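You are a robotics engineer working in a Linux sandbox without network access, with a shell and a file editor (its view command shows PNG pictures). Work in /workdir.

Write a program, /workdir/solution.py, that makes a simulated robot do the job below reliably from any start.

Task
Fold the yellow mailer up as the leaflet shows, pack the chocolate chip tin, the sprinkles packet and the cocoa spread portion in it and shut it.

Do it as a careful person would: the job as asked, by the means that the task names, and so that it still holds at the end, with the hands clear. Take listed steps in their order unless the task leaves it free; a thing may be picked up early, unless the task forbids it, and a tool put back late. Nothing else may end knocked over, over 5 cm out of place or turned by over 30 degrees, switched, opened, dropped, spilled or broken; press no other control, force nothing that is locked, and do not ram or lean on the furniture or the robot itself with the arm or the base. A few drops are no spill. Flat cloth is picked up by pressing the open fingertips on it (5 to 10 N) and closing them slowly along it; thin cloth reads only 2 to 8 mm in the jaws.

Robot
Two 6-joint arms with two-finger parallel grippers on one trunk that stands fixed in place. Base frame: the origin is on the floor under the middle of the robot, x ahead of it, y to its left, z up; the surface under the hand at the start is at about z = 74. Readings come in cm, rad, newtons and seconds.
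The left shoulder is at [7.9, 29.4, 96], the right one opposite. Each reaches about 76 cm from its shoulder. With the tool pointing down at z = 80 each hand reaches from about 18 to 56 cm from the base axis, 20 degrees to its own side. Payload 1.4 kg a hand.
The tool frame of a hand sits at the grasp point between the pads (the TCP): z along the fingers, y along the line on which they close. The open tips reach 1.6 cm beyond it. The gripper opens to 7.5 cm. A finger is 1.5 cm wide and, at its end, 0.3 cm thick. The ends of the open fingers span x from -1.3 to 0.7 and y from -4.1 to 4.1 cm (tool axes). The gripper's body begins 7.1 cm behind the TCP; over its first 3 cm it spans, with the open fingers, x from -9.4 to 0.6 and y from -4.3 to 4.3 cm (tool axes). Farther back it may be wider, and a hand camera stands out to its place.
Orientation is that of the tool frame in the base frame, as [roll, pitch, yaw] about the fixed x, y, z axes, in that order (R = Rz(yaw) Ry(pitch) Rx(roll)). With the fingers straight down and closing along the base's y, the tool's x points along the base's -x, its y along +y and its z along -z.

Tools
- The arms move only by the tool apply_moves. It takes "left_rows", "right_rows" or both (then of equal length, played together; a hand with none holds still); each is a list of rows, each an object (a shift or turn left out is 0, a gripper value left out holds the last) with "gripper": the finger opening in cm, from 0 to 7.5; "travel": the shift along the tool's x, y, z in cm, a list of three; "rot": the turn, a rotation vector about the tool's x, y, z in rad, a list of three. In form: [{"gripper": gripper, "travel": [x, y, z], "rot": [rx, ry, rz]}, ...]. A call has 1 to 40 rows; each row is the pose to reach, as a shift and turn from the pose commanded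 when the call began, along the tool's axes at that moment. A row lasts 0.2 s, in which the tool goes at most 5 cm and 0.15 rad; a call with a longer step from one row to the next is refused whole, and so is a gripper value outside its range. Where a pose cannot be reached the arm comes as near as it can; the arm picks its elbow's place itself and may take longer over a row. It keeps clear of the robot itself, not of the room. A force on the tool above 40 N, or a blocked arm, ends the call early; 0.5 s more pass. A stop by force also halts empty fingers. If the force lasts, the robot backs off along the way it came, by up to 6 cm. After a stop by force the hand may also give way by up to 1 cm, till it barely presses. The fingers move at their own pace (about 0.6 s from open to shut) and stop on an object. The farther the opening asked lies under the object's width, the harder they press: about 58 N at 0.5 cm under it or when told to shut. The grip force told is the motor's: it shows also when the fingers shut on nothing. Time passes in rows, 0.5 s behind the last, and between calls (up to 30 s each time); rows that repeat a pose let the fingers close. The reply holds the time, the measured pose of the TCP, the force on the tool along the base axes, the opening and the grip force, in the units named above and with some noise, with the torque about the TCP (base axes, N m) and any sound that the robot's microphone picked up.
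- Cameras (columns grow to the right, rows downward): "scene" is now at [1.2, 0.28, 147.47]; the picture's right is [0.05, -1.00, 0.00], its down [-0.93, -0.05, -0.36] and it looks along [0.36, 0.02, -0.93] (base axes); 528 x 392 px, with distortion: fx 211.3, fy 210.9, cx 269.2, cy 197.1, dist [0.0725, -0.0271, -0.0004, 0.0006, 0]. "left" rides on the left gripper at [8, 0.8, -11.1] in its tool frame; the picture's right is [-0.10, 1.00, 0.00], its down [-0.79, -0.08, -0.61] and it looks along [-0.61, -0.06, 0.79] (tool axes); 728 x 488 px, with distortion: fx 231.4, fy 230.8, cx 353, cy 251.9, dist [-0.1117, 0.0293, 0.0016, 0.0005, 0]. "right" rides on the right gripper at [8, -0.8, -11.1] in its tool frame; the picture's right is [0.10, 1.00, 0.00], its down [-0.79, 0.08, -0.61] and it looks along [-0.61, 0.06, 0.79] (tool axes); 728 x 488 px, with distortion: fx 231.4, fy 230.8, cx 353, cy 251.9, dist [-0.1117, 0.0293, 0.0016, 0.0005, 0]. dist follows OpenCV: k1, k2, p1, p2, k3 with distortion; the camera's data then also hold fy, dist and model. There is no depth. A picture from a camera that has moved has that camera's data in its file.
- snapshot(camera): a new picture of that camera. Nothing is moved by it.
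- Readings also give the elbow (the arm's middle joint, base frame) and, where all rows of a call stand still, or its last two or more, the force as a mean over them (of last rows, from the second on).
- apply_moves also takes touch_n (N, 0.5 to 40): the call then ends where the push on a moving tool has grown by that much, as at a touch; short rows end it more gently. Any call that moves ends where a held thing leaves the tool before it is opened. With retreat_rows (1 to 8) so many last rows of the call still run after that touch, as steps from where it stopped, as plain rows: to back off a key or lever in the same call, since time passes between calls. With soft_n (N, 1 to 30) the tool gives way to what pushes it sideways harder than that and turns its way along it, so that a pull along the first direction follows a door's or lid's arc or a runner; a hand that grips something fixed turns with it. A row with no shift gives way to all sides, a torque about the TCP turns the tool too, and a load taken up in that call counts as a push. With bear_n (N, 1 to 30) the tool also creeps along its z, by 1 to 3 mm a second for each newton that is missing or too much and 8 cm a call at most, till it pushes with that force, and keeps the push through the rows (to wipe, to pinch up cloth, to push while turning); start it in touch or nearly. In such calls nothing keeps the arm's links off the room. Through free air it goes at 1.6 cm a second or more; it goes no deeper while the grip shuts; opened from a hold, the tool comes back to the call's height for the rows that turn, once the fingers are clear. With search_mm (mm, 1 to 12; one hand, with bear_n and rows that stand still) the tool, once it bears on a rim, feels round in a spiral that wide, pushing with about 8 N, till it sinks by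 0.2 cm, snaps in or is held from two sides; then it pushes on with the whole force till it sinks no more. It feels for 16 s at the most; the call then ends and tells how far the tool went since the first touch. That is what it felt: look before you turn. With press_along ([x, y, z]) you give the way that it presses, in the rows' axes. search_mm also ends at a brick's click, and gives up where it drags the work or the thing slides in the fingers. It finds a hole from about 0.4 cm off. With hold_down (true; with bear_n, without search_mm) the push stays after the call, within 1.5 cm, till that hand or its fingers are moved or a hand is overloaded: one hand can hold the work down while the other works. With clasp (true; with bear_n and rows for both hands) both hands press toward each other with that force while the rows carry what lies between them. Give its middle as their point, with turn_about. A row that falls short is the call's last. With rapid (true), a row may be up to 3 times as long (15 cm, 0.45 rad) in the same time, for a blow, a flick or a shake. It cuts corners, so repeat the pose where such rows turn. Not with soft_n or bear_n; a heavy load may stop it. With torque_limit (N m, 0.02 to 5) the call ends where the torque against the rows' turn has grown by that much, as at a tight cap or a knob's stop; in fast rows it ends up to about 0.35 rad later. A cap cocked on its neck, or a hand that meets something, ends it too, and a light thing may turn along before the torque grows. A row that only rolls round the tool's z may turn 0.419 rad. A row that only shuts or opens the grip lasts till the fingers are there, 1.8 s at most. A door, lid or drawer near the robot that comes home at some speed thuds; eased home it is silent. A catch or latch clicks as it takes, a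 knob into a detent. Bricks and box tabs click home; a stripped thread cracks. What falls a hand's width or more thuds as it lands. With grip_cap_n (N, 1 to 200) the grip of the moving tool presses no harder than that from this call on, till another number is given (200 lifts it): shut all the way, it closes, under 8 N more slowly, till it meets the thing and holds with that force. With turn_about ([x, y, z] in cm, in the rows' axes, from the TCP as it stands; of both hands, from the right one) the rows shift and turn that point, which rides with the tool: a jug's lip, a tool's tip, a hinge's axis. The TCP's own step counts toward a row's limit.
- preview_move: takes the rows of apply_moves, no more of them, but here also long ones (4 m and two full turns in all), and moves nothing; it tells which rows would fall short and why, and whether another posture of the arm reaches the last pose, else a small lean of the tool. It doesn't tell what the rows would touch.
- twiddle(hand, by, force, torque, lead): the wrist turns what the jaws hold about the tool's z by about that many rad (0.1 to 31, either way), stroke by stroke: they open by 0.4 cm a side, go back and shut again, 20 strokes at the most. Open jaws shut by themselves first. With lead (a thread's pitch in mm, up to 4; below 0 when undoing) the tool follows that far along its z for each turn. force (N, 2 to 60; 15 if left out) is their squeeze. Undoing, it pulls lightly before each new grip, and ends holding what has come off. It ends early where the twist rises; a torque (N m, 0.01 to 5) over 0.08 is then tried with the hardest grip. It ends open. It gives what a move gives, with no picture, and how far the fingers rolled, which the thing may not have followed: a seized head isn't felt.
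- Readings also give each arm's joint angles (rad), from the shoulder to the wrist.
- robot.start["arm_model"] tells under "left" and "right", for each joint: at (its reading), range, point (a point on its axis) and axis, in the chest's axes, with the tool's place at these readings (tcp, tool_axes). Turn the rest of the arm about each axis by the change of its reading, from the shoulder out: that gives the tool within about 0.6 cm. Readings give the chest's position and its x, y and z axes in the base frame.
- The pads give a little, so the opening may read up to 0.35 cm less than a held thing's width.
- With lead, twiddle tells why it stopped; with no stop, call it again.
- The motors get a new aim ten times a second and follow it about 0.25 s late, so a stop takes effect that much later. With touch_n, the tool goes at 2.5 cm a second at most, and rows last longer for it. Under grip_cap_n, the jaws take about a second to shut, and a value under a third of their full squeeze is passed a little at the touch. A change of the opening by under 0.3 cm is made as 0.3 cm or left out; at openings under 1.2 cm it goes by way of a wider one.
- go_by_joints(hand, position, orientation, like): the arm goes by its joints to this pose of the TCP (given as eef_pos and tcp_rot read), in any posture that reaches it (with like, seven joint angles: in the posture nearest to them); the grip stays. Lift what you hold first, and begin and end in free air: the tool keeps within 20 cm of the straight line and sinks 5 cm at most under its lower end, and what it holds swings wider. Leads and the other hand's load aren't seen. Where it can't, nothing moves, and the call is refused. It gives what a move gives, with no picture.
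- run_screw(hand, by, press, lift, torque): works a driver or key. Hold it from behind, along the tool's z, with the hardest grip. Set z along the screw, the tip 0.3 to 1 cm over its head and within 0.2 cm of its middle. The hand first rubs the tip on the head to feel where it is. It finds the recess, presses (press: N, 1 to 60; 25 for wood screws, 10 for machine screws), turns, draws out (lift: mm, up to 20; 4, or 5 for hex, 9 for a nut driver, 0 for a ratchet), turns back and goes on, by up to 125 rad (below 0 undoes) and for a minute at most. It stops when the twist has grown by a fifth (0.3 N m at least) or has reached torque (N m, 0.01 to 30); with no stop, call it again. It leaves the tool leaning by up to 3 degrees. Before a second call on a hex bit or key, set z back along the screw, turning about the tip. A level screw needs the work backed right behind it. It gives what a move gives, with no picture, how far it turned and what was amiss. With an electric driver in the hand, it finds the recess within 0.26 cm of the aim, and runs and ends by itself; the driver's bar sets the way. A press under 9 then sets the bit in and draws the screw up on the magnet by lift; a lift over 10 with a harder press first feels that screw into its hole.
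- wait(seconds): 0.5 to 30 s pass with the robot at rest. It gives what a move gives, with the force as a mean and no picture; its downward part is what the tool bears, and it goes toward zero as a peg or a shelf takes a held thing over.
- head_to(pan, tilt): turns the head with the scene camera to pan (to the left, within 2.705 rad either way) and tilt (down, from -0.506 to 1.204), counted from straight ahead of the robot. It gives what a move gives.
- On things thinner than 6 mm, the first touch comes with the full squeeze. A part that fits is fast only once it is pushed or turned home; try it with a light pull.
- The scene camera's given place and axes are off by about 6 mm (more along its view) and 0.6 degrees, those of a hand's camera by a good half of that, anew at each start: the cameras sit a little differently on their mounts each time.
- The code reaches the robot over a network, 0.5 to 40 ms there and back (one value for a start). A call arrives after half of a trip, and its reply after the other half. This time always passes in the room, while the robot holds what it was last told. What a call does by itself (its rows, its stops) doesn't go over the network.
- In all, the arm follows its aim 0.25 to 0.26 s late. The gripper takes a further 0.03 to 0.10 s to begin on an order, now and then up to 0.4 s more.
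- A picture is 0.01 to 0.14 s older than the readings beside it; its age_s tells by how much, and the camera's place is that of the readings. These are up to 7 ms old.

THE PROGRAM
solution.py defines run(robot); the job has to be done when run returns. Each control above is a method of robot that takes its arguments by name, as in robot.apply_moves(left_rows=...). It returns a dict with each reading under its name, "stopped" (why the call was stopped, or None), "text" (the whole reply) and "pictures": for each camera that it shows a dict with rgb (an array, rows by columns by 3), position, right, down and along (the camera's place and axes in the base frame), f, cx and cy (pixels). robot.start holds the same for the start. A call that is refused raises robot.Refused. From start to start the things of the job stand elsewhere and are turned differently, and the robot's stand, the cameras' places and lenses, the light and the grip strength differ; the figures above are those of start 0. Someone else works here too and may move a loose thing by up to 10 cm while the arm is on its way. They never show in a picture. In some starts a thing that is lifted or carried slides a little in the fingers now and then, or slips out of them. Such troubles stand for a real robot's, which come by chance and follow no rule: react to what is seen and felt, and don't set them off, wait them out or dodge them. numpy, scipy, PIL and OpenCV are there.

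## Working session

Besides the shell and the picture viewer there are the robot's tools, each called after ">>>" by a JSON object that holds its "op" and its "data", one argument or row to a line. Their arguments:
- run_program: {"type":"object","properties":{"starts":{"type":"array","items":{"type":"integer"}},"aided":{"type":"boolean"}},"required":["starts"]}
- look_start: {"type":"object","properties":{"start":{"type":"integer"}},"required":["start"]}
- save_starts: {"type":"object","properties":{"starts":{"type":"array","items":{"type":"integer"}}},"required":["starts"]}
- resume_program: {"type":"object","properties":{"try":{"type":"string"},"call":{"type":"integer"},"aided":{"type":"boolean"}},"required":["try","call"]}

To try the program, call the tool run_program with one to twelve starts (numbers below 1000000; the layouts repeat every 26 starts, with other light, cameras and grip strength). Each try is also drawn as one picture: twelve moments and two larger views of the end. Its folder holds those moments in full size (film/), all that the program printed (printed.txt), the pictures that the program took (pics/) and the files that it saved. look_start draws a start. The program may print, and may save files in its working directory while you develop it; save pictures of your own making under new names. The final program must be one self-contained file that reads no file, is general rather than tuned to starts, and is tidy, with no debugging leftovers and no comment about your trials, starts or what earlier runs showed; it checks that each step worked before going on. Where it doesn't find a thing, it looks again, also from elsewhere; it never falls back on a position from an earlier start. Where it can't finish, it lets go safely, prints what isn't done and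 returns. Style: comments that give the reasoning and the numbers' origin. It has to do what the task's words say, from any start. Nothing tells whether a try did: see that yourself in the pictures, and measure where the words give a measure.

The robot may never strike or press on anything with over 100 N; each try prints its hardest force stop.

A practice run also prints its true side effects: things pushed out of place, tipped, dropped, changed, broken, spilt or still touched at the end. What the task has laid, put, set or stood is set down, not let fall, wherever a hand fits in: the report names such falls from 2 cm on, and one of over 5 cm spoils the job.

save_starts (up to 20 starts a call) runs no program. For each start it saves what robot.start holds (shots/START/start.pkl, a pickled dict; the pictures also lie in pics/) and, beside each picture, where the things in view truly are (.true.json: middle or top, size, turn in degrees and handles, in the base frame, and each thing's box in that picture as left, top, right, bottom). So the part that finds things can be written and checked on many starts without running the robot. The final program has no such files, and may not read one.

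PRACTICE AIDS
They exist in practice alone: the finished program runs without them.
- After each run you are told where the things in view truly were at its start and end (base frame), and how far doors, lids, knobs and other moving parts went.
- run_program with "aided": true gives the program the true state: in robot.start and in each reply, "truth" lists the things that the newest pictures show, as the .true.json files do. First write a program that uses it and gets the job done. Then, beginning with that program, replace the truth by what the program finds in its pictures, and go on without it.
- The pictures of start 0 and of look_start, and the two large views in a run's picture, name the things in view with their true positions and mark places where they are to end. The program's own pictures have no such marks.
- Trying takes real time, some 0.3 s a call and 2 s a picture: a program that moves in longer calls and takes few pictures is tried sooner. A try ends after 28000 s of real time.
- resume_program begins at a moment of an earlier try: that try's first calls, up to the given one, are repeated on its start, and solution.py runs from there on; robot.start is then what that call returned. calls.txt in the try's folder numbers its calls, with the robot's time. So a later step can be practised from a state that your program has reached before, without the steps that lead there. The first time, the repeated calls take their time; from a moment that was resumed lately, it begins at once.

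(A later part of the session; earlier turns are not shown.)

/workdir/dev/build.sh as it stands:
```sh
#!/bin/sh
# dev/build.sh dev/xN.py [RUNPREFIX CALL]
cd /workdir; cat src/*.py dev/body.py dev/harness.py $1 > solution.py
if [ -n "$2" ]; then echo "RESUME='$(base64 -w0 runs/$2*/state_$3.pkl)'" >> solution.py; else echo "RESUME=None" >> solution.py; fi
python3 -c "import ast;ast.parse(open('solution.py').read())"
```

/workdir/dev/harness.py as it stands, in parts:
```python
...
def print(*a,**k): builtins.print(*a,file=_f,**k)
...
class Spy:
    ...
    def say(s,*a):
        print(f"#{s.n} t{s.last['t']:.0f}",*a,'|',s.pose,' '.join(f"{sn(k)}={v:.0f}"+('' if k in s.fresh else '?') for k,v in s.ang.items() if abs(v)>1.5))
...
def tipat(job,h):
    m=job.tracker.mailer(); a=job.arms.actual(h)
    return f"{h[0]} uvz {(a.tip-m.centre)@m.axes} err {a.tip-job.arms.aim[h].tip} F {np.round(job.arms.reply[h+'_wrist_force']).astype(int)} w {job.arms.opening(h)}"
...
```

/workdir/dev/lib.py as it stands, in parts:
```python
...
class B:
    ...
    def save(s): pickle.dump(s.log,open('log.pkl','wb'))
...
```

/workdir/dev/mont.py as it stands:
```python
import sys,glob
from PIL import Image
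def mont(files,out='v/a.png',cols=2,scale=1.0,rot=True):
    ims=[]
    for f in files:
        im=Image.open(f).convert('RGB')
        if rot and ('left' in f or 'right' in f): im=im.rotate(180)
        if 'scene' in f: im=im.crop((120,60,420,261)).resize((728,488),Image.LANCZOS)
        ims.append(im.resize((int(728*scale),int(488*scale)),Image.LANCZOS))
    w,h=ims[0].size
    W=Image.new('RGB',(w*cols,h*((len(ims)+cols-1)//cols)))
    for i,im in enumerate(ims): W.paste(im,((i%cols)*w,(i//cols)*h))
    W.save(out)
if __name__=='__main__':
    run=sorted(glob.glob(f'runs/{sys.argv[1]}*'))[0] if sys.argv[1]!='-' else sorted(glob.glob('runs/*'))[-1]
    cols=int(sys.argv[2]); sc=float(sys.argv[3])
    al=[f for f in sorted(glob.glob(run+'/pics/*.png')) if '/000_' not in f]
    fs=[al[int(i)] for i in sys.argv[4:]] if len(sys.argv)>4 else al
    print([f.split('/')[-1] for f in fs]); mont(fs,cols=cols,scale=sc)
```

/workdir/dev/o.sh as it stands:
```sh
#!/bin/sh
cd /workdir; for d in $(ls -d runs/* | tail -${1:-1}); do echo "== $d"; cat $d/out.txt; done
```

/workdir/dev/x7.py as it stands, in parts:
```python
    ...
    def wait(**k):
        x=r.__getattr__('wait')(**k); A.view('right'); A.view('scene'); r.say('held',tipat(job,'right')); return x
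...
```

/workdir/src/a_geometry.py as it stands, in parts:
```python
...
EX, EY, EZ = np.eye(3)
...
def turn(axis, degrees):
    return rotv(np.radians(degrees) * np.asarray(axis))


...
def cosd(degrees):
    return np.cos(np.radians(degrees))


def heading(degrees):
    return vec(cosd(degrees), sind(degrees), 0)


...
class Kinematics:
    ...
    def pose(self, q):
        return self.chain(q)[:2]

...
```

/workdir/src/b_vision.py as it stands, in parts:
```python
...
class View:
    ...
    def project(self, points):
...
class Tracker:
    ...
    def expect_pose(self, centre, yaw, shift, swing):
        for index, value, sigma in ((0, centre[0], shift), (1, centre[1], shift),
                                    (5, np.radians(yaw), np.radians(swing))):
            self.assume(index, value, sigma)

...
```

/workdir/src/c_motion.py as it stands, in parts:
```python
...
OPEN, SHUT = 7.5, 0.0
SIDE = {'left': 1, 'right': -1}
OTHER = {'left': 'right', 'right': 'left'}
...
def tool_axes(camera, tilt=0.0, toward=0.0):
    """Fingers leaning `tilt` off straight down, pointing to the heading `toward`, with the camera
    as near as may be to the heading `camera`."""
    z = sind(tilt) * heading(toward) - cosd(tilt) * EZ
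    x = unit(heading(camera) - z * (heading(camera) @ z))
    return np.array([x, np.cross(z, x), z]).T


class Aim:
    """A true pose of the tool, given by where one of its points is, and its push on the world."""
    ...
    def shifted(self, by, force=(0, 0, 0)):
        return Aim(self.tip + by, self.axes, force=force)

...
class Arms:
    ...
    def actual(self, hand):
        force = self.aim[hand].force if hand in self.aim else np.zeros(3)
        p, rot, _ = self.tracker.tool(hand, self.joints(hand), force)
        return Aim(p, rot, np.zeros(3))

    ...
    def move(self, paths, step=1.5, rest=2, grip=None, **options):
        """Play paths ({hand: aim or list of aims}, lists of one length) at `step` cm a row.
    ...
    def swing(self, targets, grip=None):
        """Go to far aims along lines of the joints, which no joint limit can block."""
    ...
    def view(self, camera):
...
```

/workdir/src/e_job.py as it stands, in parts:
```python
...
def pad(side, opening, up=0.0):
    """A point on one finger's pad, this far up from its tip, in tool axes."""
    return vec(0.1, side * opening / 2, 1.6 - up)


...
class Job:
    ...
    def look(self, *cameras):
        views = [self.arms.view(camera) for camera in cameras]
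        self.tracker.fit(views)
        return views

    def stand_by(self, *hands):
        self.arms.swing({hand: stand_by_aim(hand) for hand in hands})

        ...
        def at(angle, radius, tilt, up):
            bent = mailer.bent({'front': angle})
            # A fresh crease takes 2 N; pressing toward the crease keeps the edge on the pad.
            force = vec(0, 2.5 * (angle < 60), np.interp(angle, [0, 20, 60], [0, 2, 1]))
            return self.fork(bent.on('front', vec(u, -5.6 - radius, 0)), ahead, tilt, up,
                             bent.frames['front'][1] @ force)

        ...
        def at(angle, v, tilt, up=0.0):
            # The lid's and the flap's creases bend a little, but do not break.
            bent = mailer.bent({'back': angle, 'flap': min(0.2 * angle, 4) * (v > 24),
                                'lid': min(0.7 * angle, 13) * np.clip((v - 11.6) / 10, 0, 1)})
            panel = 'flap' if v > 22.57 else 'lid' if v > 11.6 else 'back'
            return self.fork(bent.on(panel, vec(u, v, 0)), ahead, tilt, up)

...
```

>>> {"op": "resume_program", "data": {
  "try": "runs/039_start4",
  "call": 179,
  "aided": true
}}

```text
start 4: the program ran to its end; ended at 428 s after 14 calls; force stops 0; side effects: tb box is still touched; tb box right dust is still touched; picture: runs/042_start4/film.png
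truly, at the start (base frame, cm): yellow mailer middle [42.9, 2.3, 74.1], turned -93.0 degrees; chocolate chip tin middle [49.0, -20.5, 75.1], turned -142.0 degrees; yellow mailer inside top [43.3, 2.3, 74.2], turned -93.0 degrees; sprinkles packet middle [42.1, -30.5, 75.0], turned 30.0 degrees; cocoa spread portion middle [40.4, 35.2, 74.9], turned -142.0 degrees; yellow mailer right front ear middle [33.8, -9.0, 74.1], turned to -0.0 degrees (shut 90.0, open 0.0); yellow mailer right wall top middle [42.0, -13.5, 74.1], turned to 0.0 degrees (shut 90.0, open 0.0); yellow mailer right outer wall middle [42.2, -10.2, 74.1], turned to -0.0 degrees (shut 90.0, open 0.0); yellow mailer right inner wall middle [41.8, -16.6, 74.1], turned to 0.0 degrees (shut 90.0, open 0.0); yellow mailer left front ear middle [35.1, 14.6, 74.1], turned to -0.0 degrees (shut 90.0, open 0.0); yellow mailer front wall middle [34.3, 2.8, 74.1], turned to 0.0 degrees (shut 90.0, open 0.0); yellow mailer left outer wall middle [43.6, 14.9, 74.1], turned to -0.0 degrees (shut 90.0, open 0.0); yellow mailer left wall top middle [43.8, 18.2, 74.1], turned to 0.0 degrees (shut 90.0, open 0.0); yellow mailer left inner wall middle [44.0, 21.3, 74.1], turned to 0.0 degrees (shut 90.0, open 0.0); yellow mailer right back ear middle [50.7, -9.9, 74.1], turned to 0.0 degrees (shut 90.0, open 0.0); yellow mailer back wall middle [51.5, 1.9, 74.1], turned to -0.0 degrees (shut 90.0, open 0.0)
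truly, at the end (base frame, cm): yellow mailer middle [40.2, -0.1, 74.1], turned -99.0 degrees; chocolate chip tin middle [44.9, -25.1, 75.1], turned -92.0 degrees; yellow mailer inside top [40.6, -0.1, 74.2], turned -99.0 degrees; sprinkles packet middle [34.2, -29.9, 75.0], turned 27.0 degrees; cocoa spread portion middle [40.4, 35.2, 74.9], turned -142.0 degrees; yellow mailer left front ear middle [38.2, 9.7, 77.2], turned to 89.8 degrees (shut 90.0, open 0.0); yellow mailer right lid wing middle [44.6, -11.9, 85.7], turned to 1.5 degrees (shut 90.0, open 0.0); yellow mailer left outer wall middle [41.7, 9.4, 77.1], turned to 89.7 degrees (shut 90.0, open 0.0); yellow mailer left inner wall middle [41.6, 8.9, 77.3], turned to 104.5 degrees (shut 90.0, open 0.0); yellow mailer left wall top middle [41.7, 9.2, 80.2], turned to 74.7 degrees (shut 90.0, open 0.0); yellow mailer left back ear middle [44.9, 8.7, 77.1], turned to 89.5 degrees (shut 90.0, open 0.0); yellow mailer right back ear middle [42.0, -10.4, 77.1], turned to 77.0 degrees (shut 90.0, open 0.0); yellow mailer front wall middle [34.3, 0.9, 77.0], turned to 82.8 degrees (shut 90.0, open 0.0); yellow mailer right front ear middle [35.2, -9.0, 77.2], turned to 83.9 degrees (shut 90.0, open 0.0); yellow mailer right outer wall middle [38.2, -12.5, 74.1], turned to 0.0 degrees (shut 90.0, open 0.0); yellow mailer right wall top middle [37.7, -15.7, 74.1], turned to -0.2 degrees (shut 90.0, open 0.0)
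truly, parts that move: yellow mailer right front ear turns from 90 (shut) to 0 (open) degrees: -0 at the start, -0 to 84.3 on the way, 83.9 at the end; yellow mailer right wall top turns from 90 (shut) to 0 (open) degrees: 0 at the start, -0.2 to 0 on the way, -0.2 at the end; yellow mailer right outer wall turns from 90 (shut) to 0 (open) degrees: -0 at the start, -0.4 to 0.2 on the way, 0 at the end; yellow mailer right inner wall turns from 90 (shut) to 0 (open) degrees: 0 at the start, 0 to 0 on the way, 0 at the end; yellow mailer left front ear turns from 90 (shut) to 0 (open) degrees: -0 at the start, -0 to 89.9 on the way, 89.8 at the end; yellow mailer front wall turns from 90 (shut) to 0 (open) degrees: 0 at the start, 0 to 83.1 on the way, 82.8 at the end; yellow mailer left outer wall turns from 90 (shut) to 0 (open) degrees: -0 at the start, -0 to 90.3 on the way, 89.7 at the end; yellow mailer left wall top turns from 90 (shut) to 0 (open) degrees: 0 at the start, 0 to 76.7 on the way, 74.7 at the end
```

```bash
cd /workdir && sh dev/o.sh
```

```text
== runs/042_start4
#181 t414 (110, 120) l uvz [-7.25 -2.19  3.57] err [ 0.16 -0.35  0.55] F [-1  1  0] w 4.71 0.4 | ([41.3, -0.6, 74.1], -99.0, 0) fe+=84 fe-=90 front=83 o-=90 t-=66 i-=48 be+=77 back=73? be-=90 w-=10 w+=2
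   moved 182 ['_run_module_as_main', '_run_code', 'move'] ([40.8, -0.4, 74.1], -103.0, 0)
#183 t416 (135, 150) l uvz [-8.28 -2.13  3.37] err [ 0.24 -0.24  0.54] F [-1  0  0] w 2.18 1.3 | ([40.8, -0.4, 74.1], -103.0, 0) fe+=84 fe-=90 front=83 o-=90 t-=72 i-=78 be+=77 back=73? be-=90 w-=10
#185 t419 (165,) l uvz [-8.7  -2.23  3.14] err [ 0.13 -0.27  0.17] F [-2  2  0] w 1.25 1.4 | ([40.7, -0.4, 74.1], -103.0, 0) fe+=84 fe-=89 front=83 o-=89 t-=77 i-=92 be+=77 back=73? be-=89 w-=10
#185 t419 KEEP 165 | ([40.7, -0.4, 74.1], -103.0, 0) fe+=84 fe-=89 front=83 o-=89 t-=77 i-=92 be+=77 back=73? be-=89 w-=10
   moved 186 ['_run_module_as_main', '_run_code', 'move'] ([41.3, -0.5, 74.2], -99.0, 1)
#186 t420 pinch l uvz [-8.94 -2.23  3.1 ] err [ 0.11 -0.43  0.2 ] F [-2  1  2] w 0.62 17.6 | ([41.3, -0.5, 74.2], -99.0, 1) fe+=84 fe-=90 front=83 o-=90 t-=73 i-=107 be+=77 back=73? be-=90 w-=10 w+=4
#187 t422 0.4 l uvz [-8.88 -2.14  3.1 ] err [ 0.19 -0.5   0.6 ] F [-1  2  8] w 0.62 17.3 | ([41.3, -0.5, 74.2], -99.0, 1) fe+=84 fe-=90 front=83 o-=90 t-=73 i-=107 be+=77 back=73? be-=90 w-=10 w+=4
#188 t423 0.8 l uvz [-8.85 -2.13  3.04] err [ 0.18 -0.53  0.94] F [-1  1 11] w 0.62 17.8 | ([41.3, -0.5, 74.2], -99.0, 0) fe+=84 fe-=90 front=83 o-=90 t-=73 i-=107 be+=77 back=73? be-=90 w-=10 w+=4
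#189 t424 1.2 l uvz [-8.88 -2.16  2.97] err [ 0.16 -0.49  1.27] F [-2  0 14] w 0.62 17.7 | ([41.3, -0.5, 74.2], -99.0, 0) fe+=84 fe-=90 front=83 o-=90 t-=74 i-=106 be+=77 back=73? be-=90 w-=10 w+=4
#190 t426 1.6 l uvz [-8.86 -2.11  2.89] err [ 0.21 -0.52  1.58] F [-3  1 17] w 0.62 17.5 | ([41.3, -0.6, 74.1], -99.0, 0) fe+=84 fe-=90 front=83 o-=90 t-=75 i-=105 be+=77 back=73? be-=90 w-=10 w+=4
#191 t426 KEEP down | ([41.3, -0.6, 74.1], -99.0, 0) fe+=84 fe-=90 front=83 o-=90 t-=75 i-=105 be+=77 back=73? be-=90 w-=10 w+=4
   moved 192 ['_run_code', 'set_grip', 'move'] ([40.2, -0.1, 74.1], -99.0, 0)
#193 t428 open l uvz [-9.78 -3.97  0.13] err [-1.49  0.68 -1.18] F [1 0 3] w 3.52 0.0 | ([40.2, -0.1, 74.1], -99.0, 0) fe+=84 fe-=90 front=83 o-=90 t-=75 i-=104 be+=77 back=73? be-=90 w-=10?
#193 t428 end | ([40.2, -0.1, 74.1], -99.0, 0) fe+=84 fe-=90 front=83 o-=90 t-=75 i-=104 be+=77 back=73? be-=90 w-=10?
```

```bash
cd /workdir && ls runs/042*; tail -16 runs/042*/calls.txt | cut -c1-260; cat runs/042*/printed.txt | tail; grep -il click runs/042*/* runs/041*/* 2>/dev/null; python3 dev/mont.py - 2 0.8 -2 -1
```

```text
calls.txt
film
film.png
log.pkl
out.txt
pics
printed.txt
solution.py
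state_185.pkl
state_191.pkl
178 412.6 s snapshot
179 412.7 s snapshot
180 414.2 s apply_moves
181 414.3 s snapshot
182 416.5 s apply_moves
183 416.6 s snapshot
184 418.6 s apply_moves
185 418.7 s snapshot
186 420.4 s apply_moves
187 421.8 s apply_moves
188 423.2 s apply_moves
189 424.5 s apply_moves
190 425.9 s apply_moves
191 425.9 s snapshot
192 427.5 s apply_moves
193 427.5 s snapshot
['235_left.png', '237_left.png']
```

View /workdir/v/a.png

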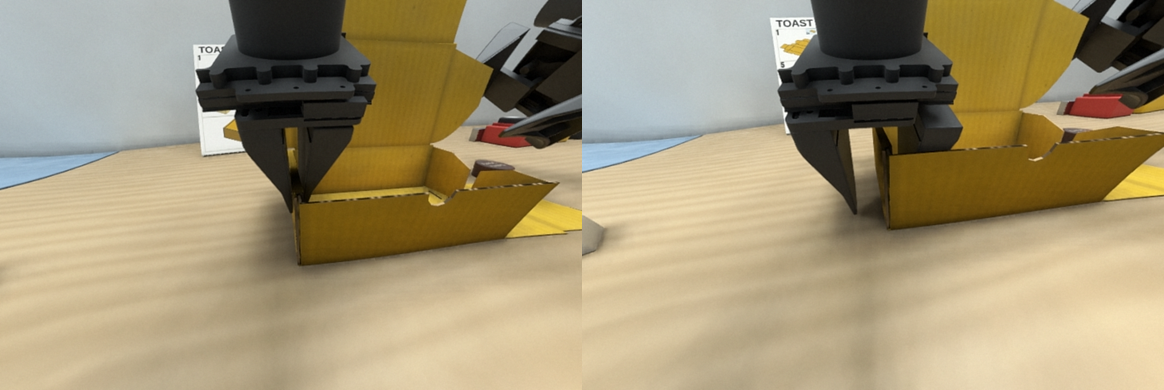

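```bash
cd /workdir && cat > dev/x12.py <<'EOF'
def trial(job):
    hand='left'; V=-2.4
    A,T,r=job.arms,job.tracker,job.robot; o=OTHER[hand]; s=-SIDE[hand]
    T.expect_pose(r.pose[0],r.pose[1],.1,1); m=job.mailer; ahead=m.yaw+90
    def lean(t): return tool_axes(ahead+180,t,ahead+90*s)@turn(EY,-25)
    def show(*a): r.say(*a,tipat(job,hand),r.last[hand+'_grasp_force'],r.ang['rim',s],r.ang['inner',s],[(k,v) for k,v in r.last.items() if not k.startswith(('left','right','chest','head')) and k not in('text','pictures','truth','t','stopped')])
    a=Aim(m.at(s*9.3,V,3),lean(0))
    for w in (1.2,.9,0.6,0):
        A.move({hand:a},grip={hand:w},rest=4); show('w',w)
        A.move({hand:a},grip={hand:2.5},rest=4); show('   open')
    print(r.last['text'])
    A.move({hand:a.shifted(6*EZ-EX)},rest=4); show('   off'); A.view(hand)
    job.stand_by('left'); A.move({o:A.aim[o].shifted(-8*EY)}); show('alone'); A.view('scene'); r.wait(seconds=10); show('alone')
EOF
sh dev/build.sh dev/x12.py 042 185
```

```text
(no output)
```

>>> {"op": "resume_program", "data": {
  "try": "runs/042_start4",
  "call": 185,
  "aided": true
}}

```text
start 4: the program ran to its end; ended at 466 s after 14 calls; force stops 0; side effects: none; picture: runs/043_start4/film.png
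truly, at the start (base frame, cm): yellow mailer middle [42.9, 2.3, 74.1], turned -93.0 degrees; chocolate chip tin middle [49.0, -20.5, 75.1], turned -142.0 degrees; yellow mailer inside top [43.3, 2.3, 74.2], turned -93.0 degrees; sprinkles packet middle [42.1, -30.5, 75.0], turned 30.0 degrees; cocoa spread portion middle [40.4, 35.2, 74.9], turned -142.0 degrees; yellow mailer right front ear middle [33.8, -9.0, 74.1], turned to -0.0 degrees (shut 90.0, open 0.0); yellow mailer right wall top middle [42.0, -13.5, 74.1], turned to 0.0 degrees (shut 90.0, open 0.0); yellow mailer right outer wall middle [42.2, -10.2, 74.1], turned to -0.0 degrees (shut 90.0, open 0.0); yellow mailer right inner wall middle [41.8, -16.6, 74.1], turned to 0.0 degrees (shut 90.0, open 0.0); yellow mailer left front ear middle [35.1, 14.6, 74.1], turned to -0.0 degrees (shut 90.0, open 0.0); yellow mailer front wall middle [34.3, 2.8, 74.1], turned to 0.0 degrees (shut 90.0, open 0.0); yellow mailer left outer wall middle [43.6, 14.9, 74.1], turned to -0.0 degrees (shut 90.0, open 0.0); yellow mailer left wall top middle [43.8, 18.2, 74.1], turned to 0.0 degrees (shut 90.0, open 0.0); yellow mailer left inner wall middle [44.0, 21.3, 74.1], turned to 0.0 degrees (shut 90.0, open 0.0); yellow mailer right back ear middle [50.7, -9.9, 74.1], turned to 0.0 degrees (shut 90.0, open 0.0); yellow mailer back wall middle [51.5, 1.9, 74.1], turned to -0.0 degrees (shut 90.0, open 0.0)
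truly, at the end (base frame, cm): yellow mailer middle [37.0, -0.3, 74.1], turned -107.0 degrees; chocolate chip tin middle [44.9, -25.1, 75.1], turned -92.0 degrees; yellow mailer inside top [37.4, -0.4, 74.2], turned -107.0 degrees; sprinkles packet middle [34.2, -29.9, 75.0], turned 27.0 degrees; cocoa spread portion middle [40.4, 35.2, 74.9], turned -142.0 degrees; yellow mailer right lid wing middle [41.7, -13.2, 85.5], turned to 1.4 degrees (shut 90.0, open 0.0); yellow mailer right back ear middle [37.9, -10.9, 77.4], turned to 76.7 degrees (shut 90.0, open 0.0); yellow mailer right inner wall middle [31.5, -18.5, 74.2], turned to 0.5 degrees (shut 90.0, open 0.0); yellow mailer right wall top middle [32.5, -15.4, 74.1], turned to 0.6 degrees (shut 90.0, open 0.0); yellow mailer right outer wall middle [33.4, -12.3, 74.1], turned to -0.0 degrees (shut 90.0, open 0.0); yellow mailer lid middle [44.9, -2.6, 85.3], turned to 1.0 degrees (shut 90.0, open 0.0); yellow mailer right front ear middle [30.8, -8.4, 77.3], turned to 83.6 degrees (shut 90.0, open 0.0); yellow mailer tuck flap middle [46.6, -3.2, 93.3], turned to -1.3 degrees (shut 90.0, open 0.0); yellow mailer back wall middle [43.1, -2.1, 77.0], turned to 76.6 degrees (shut 90.0, open 0.0); yellow mailer front wall middle [31.3, 1.5, 77.0], turned to 81.6 degrees (shut 90.0, open 0.0); yellow mailer left lid wing middle [47.7, 8.0, 85.5], turned to 10.3 degrees (shut 90.0, open 0.0)
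truly, parts that move: yellow mailer right front ear turns from 90 (shut) to 0 (open) degrees: -0 at the start, -0 to 84.3 on the way, 83.6 at the end; yellow mailer right wall top turns from 90 (shut) to 0 (open) degrees: 0 at the start, 0 to 0.6 on the way, 0.6 at the end; yellow mailer right outer wall turns from 90 (shut) to 0 (open) degrees: -0 at the start, -0 to 0.3 on the way, -0 at the end; yellow mailer right inner wall turns from 90 (shut) to 0 (open) degrees: 0 at the start, 0 to 0.5 on the way, 0.5 at the end; yellow mailer left front ear turns from 90 (shut) to 0 (open) degrees: -0 at the start, -0 to 89.9 on the way, 82.4 at the end; yellow mailer front wall turns from 90 (shut) to 0 (open) degrees: 0 at the start, 0 to 83.1 on the way, 81.6 at the end; yellow mailer left outer wall turns from 90 (shut) to 0 (open) degrees: -0 at the start, -0 to 90.3 on the way, 51.4 at the end; yellow mailer left wall top turns from 90 (shut) to 0 (open) degrees: 0 at the start, 0 to 76.7 on the way, 41 at the end
```

```bash
cd /workdir && sh dev/o.sh | grep -v '^left_\|^right_\|^chest'
```

```text
== runs/043_start4
#186 t420 w 1.2 l uvz [-9.   -2.23  3.07] err [ 0.1  -0.33  0.07] F [-2  0  1] w 1.23 0.8 72.3 97.1 [] | ([40.7, -0.2, 74.1], -104.0, 0) fe+=84 fe-=89 front=83 o-=89 t-=72 i-=97 be+=77 back=73? be-=89 w-=10
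   moved 187 ['_run_module_as_main', '_run_code', 'move'] ([40.8, 0.4, 74.1], -105.0, 0)
#187 t427    open l uvz [-9.07 -2.2   3.07] err [ 0.14 -0.27  0.07] F [-1  0  1] w 2.53 0.6 64.8 85.3 [] | ([40.8, 0.4, 74.1], -105.0, 0) fe+=84 fe-=89 front=83 o-=88 t-=65 i-=85 be+=77 back=73? be-=89 w-=10
   moved 188 ['_run_module_as_main', '_run_code', 'move'] ([40.6, -0.2, 74.1], -104.0, 0)
#188 t428 w 0.9 l uvz [-9.15 -2.22  3.  ] err [ 0.14 -0.18 -0.  ] F [-2  0  0] w 0.9 1.2 73.1 102.4 [] | ([40.6, -0.2, 74.1], -104.0, 0) fe+=84 fe-=89 front=83 o-=90 t-=73 i-=102 be+=77 back=73? be-=89 w-=10
   moved 189 ['_run_module_as_main', '_run_code', 'move'] ([40.7, 0.4, 74.1], -105.0, 0)
#189 t435    open l uvz [-9.2  -2.35  2.9 ] err [ 0.03 -0.11 -0.1 ] F [-1  2 -1] w 2.53 0.1 63.9 87.5 [] | ([40.7, 0.4, 74.1], -105.0, 0) fe+=84 fe-=89 front=83 o-=88 t-=64 i-=88 be+=77 back=73? be-=89 w-=10
   moved 190 ['_run_module_as_main', '_run_code', 'move'] ([40.9, -0.2, 74.1], -103.0, 0)
#190 t437 w 0.6 l uvz [-9.28 -2.32  2.9 ] err [ 0.07 -0.04 -0.1 ] F [-1  2  1] w 0.64 8.5 72.1 108.1 [] | ([40.9, -0.2, 74.1], -103.0, 0) fe+=84 fe-=90 front=83 o-=90 t-=72 i-=108 be+=77 back=73? be-=90 w-=10 w+=2
   moved 191 ['_run_module_as_main', '_run_code', 'move'] ([40.9, 0.5, 74.1], -104.0, 0)
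#191 t443    open l uvz [-9.3  -2.32  2.91] err [ 0.08 -0.02 -0.09] F [0 0 1] w 2.53 0.4 61.2 90.2 [] | ([40.9, 0.5, 74.1], -104.0, 0) fe+=84 fe-=89 front=83 o-=88 t-=61 i-=90 be+=77 back=73? be-=89 w-=10
   moved 192 ['_run_module_as_main', '_run_code', 'move'] ([40.9, -0.2, 74.1], -103.0, 0)
#192 t446 w 0 l uvz [-9.33 -2.4   2.85] err [ 0.    0.03 -0.15] F [-1  2  0] w 0.55 54.4 71.1 109.1 [] | ([40.9, -0.2, 74.1], -103.0, 0) fe+=84 fe-=90 front=83 o-=90 t-=71 i-=109 be+=77 back=73? be-=90 w-=10 w+=2
   moved 193 ['_run_module_as_main', '_run_code', 'move'] ([40.9, 0.5, 74.1], -104.0, 0)
#193 t447    open l uvz [-9.32 -2.39  2.89] err [ 0.02  0.02 -0.11] F [-1  1  0] w 2.46 0.2 60.1 92.6 [] | ([40.9, 0.5, 74.1], -104.0, 0) fe+=84 fe-=89 front=83 o-=88 t-=60 i-=93 be+=77 back=73? be-=89 w-=10
t: 447.3
left joints allow a turn about the tool's z of: [2.443, -1.745]
head pan, tilt: [0.105, 1.066]
   moved 194 ['_run_module_as_main', '_run_code', 'move'] ([37.0, -0.3, 74.1], -107.0, 0)
#194 t450    off l uvz [-9.2  -3.5   8.97] err [-0.09  0.15 -0.03] F [ 1  0 -2] w 2.46 0.1 41.0 62.6 [] | ([37.0, -0.3, 74.1], -107.0, 0) fe+=84? fe-=82 front=82 o-=51 t-=41 i-=63 be+=77 back=73? be-=77 w-=10
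#197 t456 alone l uvz [-35.66 -16.41  21.13] err [-0.23  0.02  0.25] F [ 0  0 -1] w 2.46 0.1 41.0 62.6 [] | ([37.0, -0.3, 74.1], -107.0, 0) fe+=84 fe-=82? front=82 o-=51? t-=41? i-=63? be+=77 back=77 be-=77? w-=10
#199 t466 alone l uvz [-35.66 -16.41  21.13] err [-0.23  0.02  0.25] F [ 0  0 -1] w 2.46 0.1 41.0 62.6 [] | ([37.0, -0.3, 74.1], -107.0, 0) fe+=84 fe-=82? front=82 o-=51? t-=41? i-=63? be+=77 back=77 be-=77? w-=10
#199 t466 end | ([37.0, -0.3, 74.1], -107.0, 0) fe+=84 fe-=82? front=82 o-=51? t-=41? i-=63? be+=77 back=77 be-=77? w-=10
```

```bash
cd /workdir && cat > dev/x12.py <<'EOF'
def trial(job):
    hand='left'; V=-2.4
    A,T,r=job.arms,job.tracker,job.robot; o=OTHER[hand]; s=-SIDE[hand]
    T.expect_pose(r.pose[0],r.pose[1],.1,1); m=job.mailer; ahead=m.yaw+90
    def lean(t): return tool_axes(ahead+180,t,ahead+90*s)@turn(EY,-25)
    def show(*a): r.say(*a,tipat(job,hand),r.last[hand+'_grasp_force'],r.ang['rim',s],r.ang['inner',s])
    R=lean(-12); a=Aim(m.at(s*9.0,V,2.8),R,pad(np.sign(R[:,1]@heading(ahead+90*s)),1.3))
    A.move({hand:a},grip={hand:1.8},rest=2); show('tilt')
    A.move({hand:a},grip={hand:0},rest=6,grip_cap_n=3); show('pinch')
    for dz in(.3,.6,.9,1.2):
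        A.move({hand:a.shifted(-dz*EZ,-3*EZ)},rest=3); show(dz)
    A.view(hand)
    A.move({hand:A.actual(hand)},rest=2); show('ease')
    A.move({hand:A.aim[hand]},grip={hand:3.5},rest=4); show('   open'); A.view(hand)
    A.move({hand:[A.aim[hand].shifted(6*EZ-EX)]},rest=4); show('   off'); A.view(hand)
    job.stand_by('left'); A.move({o:A.aim[o].shifted(-8*EY)}); show('alone'); A.view('scene'); r.wait(seconds=10); show('alone')
EOF
sh dev/build.sh dev/x12.py 042 185
```

```text
(no output)
```

>>> {"op": "resume_program", "data": {
  "try": "runs/042_start4",
  "call": 185,
  "aided": true
}}

```text
start 4: the program ran to its end; ended at 450 s after 16 calls; force stops 0; side effects: none; picture: runs/044_start4/film.png
truly, at the start (base frame, cm): yellow mailer middle [42.9, 2.3, 74.1], turned -93.0 degrees; chocolate chip tin middle [49.0, -20.5, 75.1], turned -142.0 degrees; yellow mailer inside top [43.3, 2.3, 74.2], turned -93.0 degrees; sprinkles packet middle [42.1, -30.5, 75.0], turned 30.0 degrees; cocoa spread portion middle [40.4, 35.2, 74.9], turned -142.0 degrees; yellow mailer right front ear middle [33.8, -9.0, 74.1], turned to -0.0 degrees (shut 90.0, open 0.0); yellow mailer right wall top middle [42.0, -13.5, 74.1], turned to 0.0 degrees (shut 90.0, open 0.0); yellow mailer right outer wall middle [42.2, -10.2, 74.1], turned to -0.0 degrees (shut 90.0, open 0.0); yellow mailer right inner wall middle [41.8, -16.6, 74.1], turned to 0.0 degrees (shut 90.0, open 0.0); yellow mailer left front ear middle [35.1, 14.6, 74.1], turned to -0.0 degrees (shut 90.0, open 0.0); yellow mailer front wall middle [34.3, 2.8, 74.1], turned to 0.0 degrees (shut 90.0, open 0.0); yellow mailer left outer wall middle [43.6, 14.9, 74.1], turned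 to -0.0 degrees (shut 90.0, open 0.0); yellow mailer left wall top middle [43.8, 18.2, 74.1], turned to 0.0 degrees (shut 90.0, open 0.0); yellow mailer left inner wall middle [44.0, 21.3, 74.1], turned to 0.0 degrees (shut 90.0, open 0.0); yellow mailer right back ear middle [50.7, -9.9, 74.1], turned to 0.0 degrees (shut 90.0, open 0.0); yellow mailer back wall middle [51.5, 1.9, 74.1], turned to -0.0 degrees (shut 90.0, open 0.0)
truly, at the end (base frame, cm): yellow mailer middle [40.4, 0.6, 74.1], turned -104.0 degrees; chocolate chip tin middle [44.9, -25.1, 75.1], turned -92.0 degrees; yellow mailer inside top [40.8, 0.5, 74.2], turned -104.0 degrees; sprinkles packet middle [34.2, -29.9, 75.0], turned 27.0 degrees; cocoa spread portion middle [40.4, 35.2, 74.9], turned -142.0 degrees; yellow mailer right lid wing middle [45.2, -11.9, 85.5], turned to 1.5 degrees (shut 90.0, open 0.0); yellow mailer right inner wall middle [35.8, -17.8, 74.2], turned to 0.2 degrees (shut 90.0, open 0.0); yellow mailer right back ear middle [41.7, -9.9, 77.4], turned to 76.9 degrees (shut 90.0, open 0.0); yellow mailer right wall top middle [36.6, -14.7, 74.2], turned to -0.2 degrees (shut 90.0, open 0.0); yellow mailer right outer wall middle [37.4, -11.6, 74.1], turned to 0.5 degrees (shut 90.0, open 0.0); yellow mailer right front ear middle [34.6, -7.8, 77.3], turned to 83.8 degrees (shut 90.0, open 0.0); yellow mailer lid middle [47.9, -1.3, 85.4], turned to 1.0 degrees (shut 90.0, open 0.0); yellow mailer back wall middle [46.4, -0.9, 77.1], turned to 78.8 degrees (shut 90.0, open 0.0); yellow mailer tuck flap middle [49.4, -1.6, 93.4], turned to -1.3 degrees (shut 90.0, open 0.0); yellow mailer front wall middle [34.5, 2.1, 77.0], turned to 81.6 degrees (shut 90.0, open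 0.0); yellow mailer left lid wing middle [50.2, 9.5, 85.6], turned to 10.3 degrees (shut 90.0, open 0.0)
truly, parts that move: yellow mailer right front ear turns from 90 (shut) to 0 (open) degrees: -0 at the start, -0 to 83.9 on the way, 83.8 at the end; yellow mailer right wall top turns from 90 (shut) to 0 (open) degrees: 0 at the start, -0.2 to 0 on the way, -0.2 at the end; yellow mailer right outer wall turns from 90 (shut) to 0 (open) degrees: -0 at the start, -0 to 0.5 on the way, 0.5 at the end; yellow mailer right inner wall turns from 90 (shut) to 0 (open) degrees: 0 at the start, 0 to 0.2 on the way, 0.2 at the end; yellow mailer left front ear turns from 90 (shut) to 0 (open) degrees: -0 at the start, -0 to 90 on the way, 82.3 at the end; yellow mailer front wall turns from 90 (shut) to 0 (open) degrees: 0 at the start, 0 to 83.2 on the way, 81.6 at the end; yellow mailer left outer wall turns from 90 (shut) to 0 (open) degrees: -0 at the start, -0 to 90.4 on the way, 51.4 at the end; yellow mailer left wall top turns from 90 (shut) to 0 (open) degrees: 0 at the start, 0 to 77.7 on the way, 42.4 at the end
```

```bash
cd /workdir && sh dev/o.sh
```

```text
== runs/044_start4
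#186 t420 tilt l uvz [-9.4  -2.33  2.89] err [ 0.01 -0.24 -0.04] F [-2  2  0] w 1.76 0.9 77.7 93.6 | ([40.7, 0.0, 74.1], -104.0, 0) fe+=84 fe-=89 front=83 o-=89 t-=78 i-=94 be+=77 back=73? be-=89 w-=10
#187 t422 pinch l uvz [-9.39 -2.29  2.95] err [ 0.05 -0.27  0.02] F [-2  2  0] w 1.14 2.1 71.4 108.8 | ([40.6, -0.2, 74.1], -104.0, 0) fe+=84 fe-=90 front=83 o-=90 t-=71 i-=109 be+=77 back=73? be-=90 w-=10
#188 t424 0.3 l uvz [-9.39 -2.27  2.84] err [ 0.07 -0.27  0.2 ] F [-1  1  4] w 1.14 2.9 71.4 108.8 | ([40.6, -0.2, 74.1], -104.0, 0) fe+=84 fe-=90 front=83 o-=90 t-=71 i-=109 be+=77 back=73? be-=90 w-=10
#189 t425 0.6 l uvz [-9.44 -2.28  2.56] err [ 0.07 -0.21  0.22] F [-1  2  4] w 1.17 3.4 71.5 108.7 | ([40.6, -0.2, 74.1], -104.0, 0) fe+=84 fe-=90 front=83 o-=90 t-=72 i-=109 be+=77 back=73? be-=90 w-=10
#190 t426 0.9 l uvz [-9.42 -2.21  2.39] err [ 0.13 -0.25  0.35] F [-1  0  6] w 1.19 4.3 71.5 108.7 | ([40.6, -0.2, 74.1], -104.0, 0) fe+=84 fe-=90 front=83 o-=90 t-=72 i-=109 be+=77 back=73? be-=90 w-=10
#191 t428 1.2 l uvz [-9.41 -2.18  2.26] err [ 0.16 -0.27  0.53] F [-1  1  8] w 1.19 5.0 71.5 108.6 | ([40.6, -0.2, 74.1], -104.0, 0) fe+=84 fe-=90 front=83 o-=90 t-=72 i-=109 be+=77 back=73? be-=90 w-=10
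#193 t429 ease l uvz [-9.41 -2.1   2.43] err [ 0.09 -0.02  0.17] F [2 0 0] w 1.19 5.1 71.5 108.7 | ([40.7, -0.3, 74.1], -104.0, 0) fe+=84 fe-=90 front=83 o-=90 t-=72 i-=109 be+=77 back=73? be-=90 w-=10
   moved 194 ['_run_module_as_main', '_run_code', 'move'] ([40.9, 0.7, 74.1], -105.0, 0)
#194 t431    open l uvz [-9.43 -2.14  2.4 ] err [0.05 0.01 0.14] F [ 2 -1  0] w 3.5 0.3 61.2 93.0 | ([40.9, 0.7, 74.1], -105.0, 0) fe+=84 fe-=89 front=83 o-=89 t-=61 i-=93 be+=77 back=83 be-=89 w-=10?
#196 t433    off l uvz [-9.23 -3.29  8.33] err [-0.11  0.07  0.07] F [ 0  0 -2] w 3.48 0.0 42.4 64.3 | ([40.5, 0.6, 74.1], -103.0, 0) fe+=84 fe-=82 front=82 o-=51 t-=42 i-=64 be+=77 back=83? be-=82 w-=10
#199 t440 alone l uvz [-35.53 -16.37  20.93] err [-0.23 -0.11  0.06] F [ 2 -1  1] w 3.48 0.0 42.4 64.3 | ([40.4, 0.6, 74.1], -104.0, 0) fe+=84 fe-=82? front=82 o-=51? t-=42? i-=64? be+=77 back=79 be-=82? w-=10
#201 t450 alone l uvz [-35.53 -16.37  20.93] err [-0.23 -0.11  0.06] F [ 2 -1  1] w 3.48 0.0 42.4 64.3 | ([40.4, 0.6, 74.1], -104.0, 0) fe+=84 fe-=82? front=82 o-=51? t-=42? i-=64? be+=77 back=79 be-=82? w-=10
#201 t450 end | ([40.4, 0.6, 74.1], -104.0, 0) fe+=84 fe-=82? front=82 o-=51? t-=42? i-=64? be+=77 back=79 be-=82? w-=10
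```

```bash
cd /workdir && cat > dev/x13.py <<'EOF'
def trial(job):
    A,T,r=job.arms,job.tracker,job.robot; m=job.mailer; h='left'
    for aim in (Aim(m.at(-8.9,3,1.2),tool_axes(180,10,0)),Aim(m.at(-8.9,9,1.5),tool_axes(180,40,0)),Aim(m.at(-2,0,1.5),tool_axes(90,40,-90)),Aim(m.at(-15,0,1.5),tool_axes(90,40,-90)),Aim(m.at(-21.5,4,1.5),tool_axes(180,35,0))):
        A.swing({h:aim.shifted(3*EZ)},grip={h:OPEN}); A.move({h:aim}); v=job.look(h)[0]; mm=job.mailer
        print(v.eye,v.project(np.array([mm.at(-8.9,-3,0),mm.at(-8.9,3,0),mm.at(-21.9,-3,0),mm.at(-21.9,3,0)])).round().tolist())
        pickle.dump((v,mm.centre,mm.axes),open(f'v{r.n}.pkl','wb')) if 0 else None
EOF
sh dev/build.sh dev/x13.py 040_start9 29
```

```text
(no output)
```

>>> {"op": "resume_program", "data": {
  "try": "runs/040_start9",
  "call": 29,
  "aided": true
}}

```text
start 9: the program ran to its end; ended at 112 s after 15 calls; force stops 0; side effects: none; picture: runs/045_start9/film.png
truly, at the start (base frame, cm): yellow mailer middle [53.5, 5.2, 74.1], turned 39.0 degrees; chocolate chip tin middle [64.8, -13.2, 75.1], turned 2.0 degrees; yellow mailer inside top [53.2, 5.5, 74.2], turned 39.0 degrees; sprinkles packet middle [47.8, -22.1, 75.0], turned -26.0 degrees; cocoa spread portion middle [61.6, 29.9, 74.9], turned -148.0 degrees; yellow mailer left lid wing middle [34.0, 11.6, 74.1], turned to 0.0 degrees (shut 90.0, open 0.0); yellow mailer lid middle [42.6, 18.4, 74.1], turned to -0.0 degrees (shut 90.0, open 0.0); yellow mailer tuck flap middle [37.5, 24.8, 74.1], turned to 0.0 degrees (shut 90.0, open 0.0); yellow mailer left inner wall middle [38.7, -6.8, 74.1], turned to -0.0 degrees (shut 90.0, open 0.0); yellow mailer back wall middle [48.0, 11.9,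 74.1], turned to -0.0 degrees (shut 90.0, open 0.0); yellow mailer left wall top middle [41.2, -4.8, 74.1], turned to -0.0 degrees (shut 90.0, open 0.0); yellow mailer left back ear middle [39.0, 4.2, 74.1], turned to 0.0 degrees (shut 90.0, open 0.0); yellow mailer left front ear middle [49.6, -8.8, 74.1], turned to -0.0 degrees (shut 90.0, open 0.0); yellow mailer left outer wall middle [43.7, -2.8, 74.1], turned to -0.0 degrees (shut 90.0, open 0.0); yellow mailer right lid wing middle [51.1, 25.5, 74.1], turned to 0.0 degrees (shut 90.0, open 0.0); yellow mailer right back ear middle [57.3, 19.2, 74.1], turned to 0.0 degrees (shut 90.0, open 0.0)
truly, at the end (base frame, cm): yellow mailer middle [49.2, -0.4, 74.1], turned -87.0 degrees; chocolate chip tin middle [64.3, -23.4, 75.1], turned 50.0 degrees; yellow mailer inside top [49.6, -0.4, 74.2], turned -87.0 degrees; sprinkles packet middle [42.7, -24.6, 75.0], turned 21.0 degrees; cocoa spread portion middle [61.6, 29.9, 74.9], turned -148.0 degrees; yellow mailer left inner wall middle [48.2, 18.6, 74.1], turned to 0.1 degrees (shut 90.0, open 0.0); yellow mailer left wall top middle [48.4, 15.4, 74.1], turned to -0.0 degrees (shut 90.0, open 0.0); yellow mailer left outer wall middle [48.5, 12.2, 74.1], turned to -0.0 degrees (shut 90.0, open 0.0); yellow mailer left back ear middle [57.0, 11.8, 74.1], turned to 0.0 degrees (shut 90.0, open 0.0); yellow mailer left front ear middle [40.1, 10.9, 74.1], turned to 0.3 degrees (shut 90.0, open 0.0); yellow mailer left lid wing middle [65.8, 11.4, 74.1], turned to 0.0 degrees (shut 90.0, open 0.0); yellow mailer back wall middle [57.8, 0.0, 74.1], turned to -0.0 degrees (shut 90.0, open 0.0); yellow mailer front wall middle [40.6, -0.9, 74.1], turned to 0.0 degrees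 (shut 90.0, open 0.0); yellow mailer lid middle [66.2, 0.4, 74.1], turned to 0.0 degrees (shut 90.0, open 0.0); yellow mailer tuck flap middle [74.4, 0.8, 74.1], turned to 0.0 degrees (shut 90.0, open 0.0); yellow mailer right inner wall middle [50.1, -19.4, 74.1], turned to 0.1 degrees (shut 90.0, open 0.0)
truly, parts that move: yellow mailer left lid wing turns from 90 (shut) to 0 (open) degrees: 0 at the start, 0 to 0.1 on the way, 0 at the end; yellow mailer lid turns from 90 (shut) to 0 (open) degrees: -0 at the start, -0 to 0.1 on the way, 0 at the end; yellow mailer tuck flap turns from 90 (shut) to 0 (open) degrees: 0 at the start, 0 to 0 on the way, 0 at the end; yellow mailer left inner wall turns from 90 (shut) to 0 (open) degrees: -0 at the start, -0 to 0.1 on the way, 0.1 at the end; yellow mailer back wall turns from 90 (shut) to 0 (open) degrees: -0 at the start, -0.2 to -0 on the way, -0 at the end; yellow mailer left wall top turns from 90 (shut) to 0 (open) degrees: -0 at the start, -0 to -0 on the way, -0 at the end; yellow mailer left back ear turns from 90 (shut) to 0 (open) degrees: 0 at the start, 0 to 0 on the way, 0 at the end; yellow mailer left front ear turns from 90 (shut) to 0 (open) degrees: -0 at the start, -0 to 0.3 on the way, 0.3 at the end
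```

```bash
cd /workdir && sh dev/o.sh; ls runs/045*/pics/*.png
```

```text
== runs/045_start9
[40.98  9.38 86.44] [[338.0, 137.0], [355.0, 223.0], [592.0, 103.0], [541.0, 201.0]]
[42.93 10.06 79.71] [[255.0, -9.0], [330.0, 168.0], [1612.0, -438.0], [664.0, 127.0]]
[49.6  16.14 79.87] [[258.0, 162.0], [409.0, 140.0], [-14415.0, -16562.0], [1242.0, -20647.0]]
[48.68 28.88 80.14] [[331.0, 238.0], [396.0, 231.0], [257.0, 152.0], [411.0, 127.0]]
[37.73 22.31 80.99] [[82.0, 188.0], [180.0, 232.0], [335.0, 138.0], [355.0, 209.0]]
#44 t112 end | ([49.2, -0.4, 74.1], -87.0, 0) 
runs/045_start9/pics/042_scene.png
runs/045_start9/pics/045_left.png
runs/045_start9/pics/049_left.png
runs/045_start9/pics/053_left.png
runs/045_start9/pics/056_left.png
runs/045_start9/pics/060_left.png
```

```bash
cd /workdir && python3 - <<'EOF'
from PIL import Image
import glob
fs=sorted(glob.glob('runs/045*/pics/0[456]*_left.png'))
W=Image.new('RGB',(1500,1000))
for i,(k,c,h) in enumerate([(0,(340,140),50),(1,(330,165),50),(2,(258,162),75),(2,(409,140),75),(3,(257,152),75),(4,(335,138),50)]):
    im=Image.open(fs[k]).convert('RGB').crop((c[0]-h,c[1]-h,c[0]+h,c[1]+h)).rotate(180).resize((500,500),Image.BICUBIC)
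    W.paste(im,((i%3)*500,(i//3)*500))
W.save('v/a.png')
EOF
```

```text
(no output)
```

View /workdir/v/a.png

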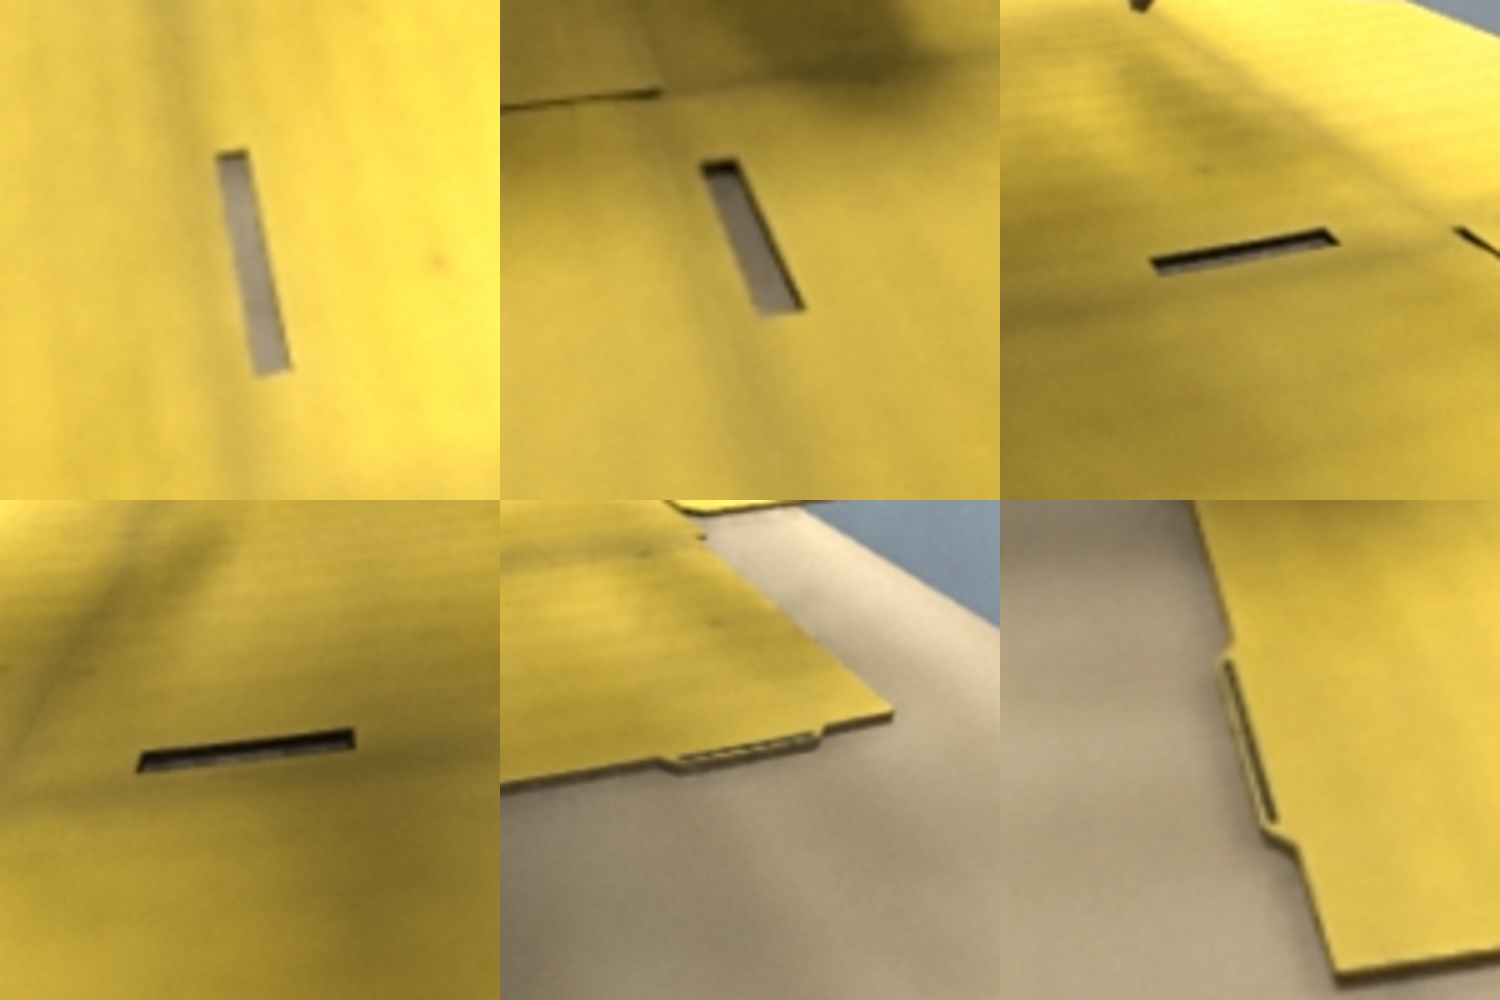

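```bash
cd /workdir && cat > dev/x12.py <<'EOF'
def trial(job):
    hand='left'; V=-2.4
    A,T,r=job.arms,job.tracker,job.robot; o=OTHER[hand]; s=-SIDE[hand]
    T.expect_pose(r.pose[0],r.pose[1],.1,1); m=job.mailer; ahead=m.yaw+90
    def lean(t): return tool_axes(ahead+180,t,ahead+90*s)@turn(EY,-25)
    def show(*a): r.say(*a,tipat(job,hand),r.last[hand+'_grasp_force'],r.ang['rim',s],r.ang['inner',s],round(r.ang['rim',s]+r.ang['inner',s],1))
    R=lean(-20); w=1.9
    def at(h): return Aim(m.at(s*(9.65-w/cosd(20)+h*.364),V,6.1-h),R,pad(np.sign(R[:,1]@heading(ahead+90*s)),w))
    A.move({hand:at(2)},grip={hand:w},rest=4,grip_cap_n=6); show('tilt'); A.view(hand)
    for h in(2.6,3,3.3,3.6,3.9,4.2,4.5,4.8):
        A.move({hand:at(h)},rest=1,step=.15); show(h)
    A.view(hand)
    A.move({hand:A.actual(hand)},rest=2); show('ease')
    A.move({hand:A.aim[hand]},grip={hand:4.5},rest=4); show('   open'); A.view(hand)
    A.move({hand:[A.aim[hand].shifted(6*EZ-EX)]},rest=4); show('   off'); A.view(hand)
    job.stand_by('left'); A.move({o:A.aim[o].shifted(-8*EY)}); show('alone'); A.view('scene'); r.wait(seconds=10); show('alone')
EOF
sh dev/build.sh dev/x12.py 042 185
```

```text
(no output)
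```

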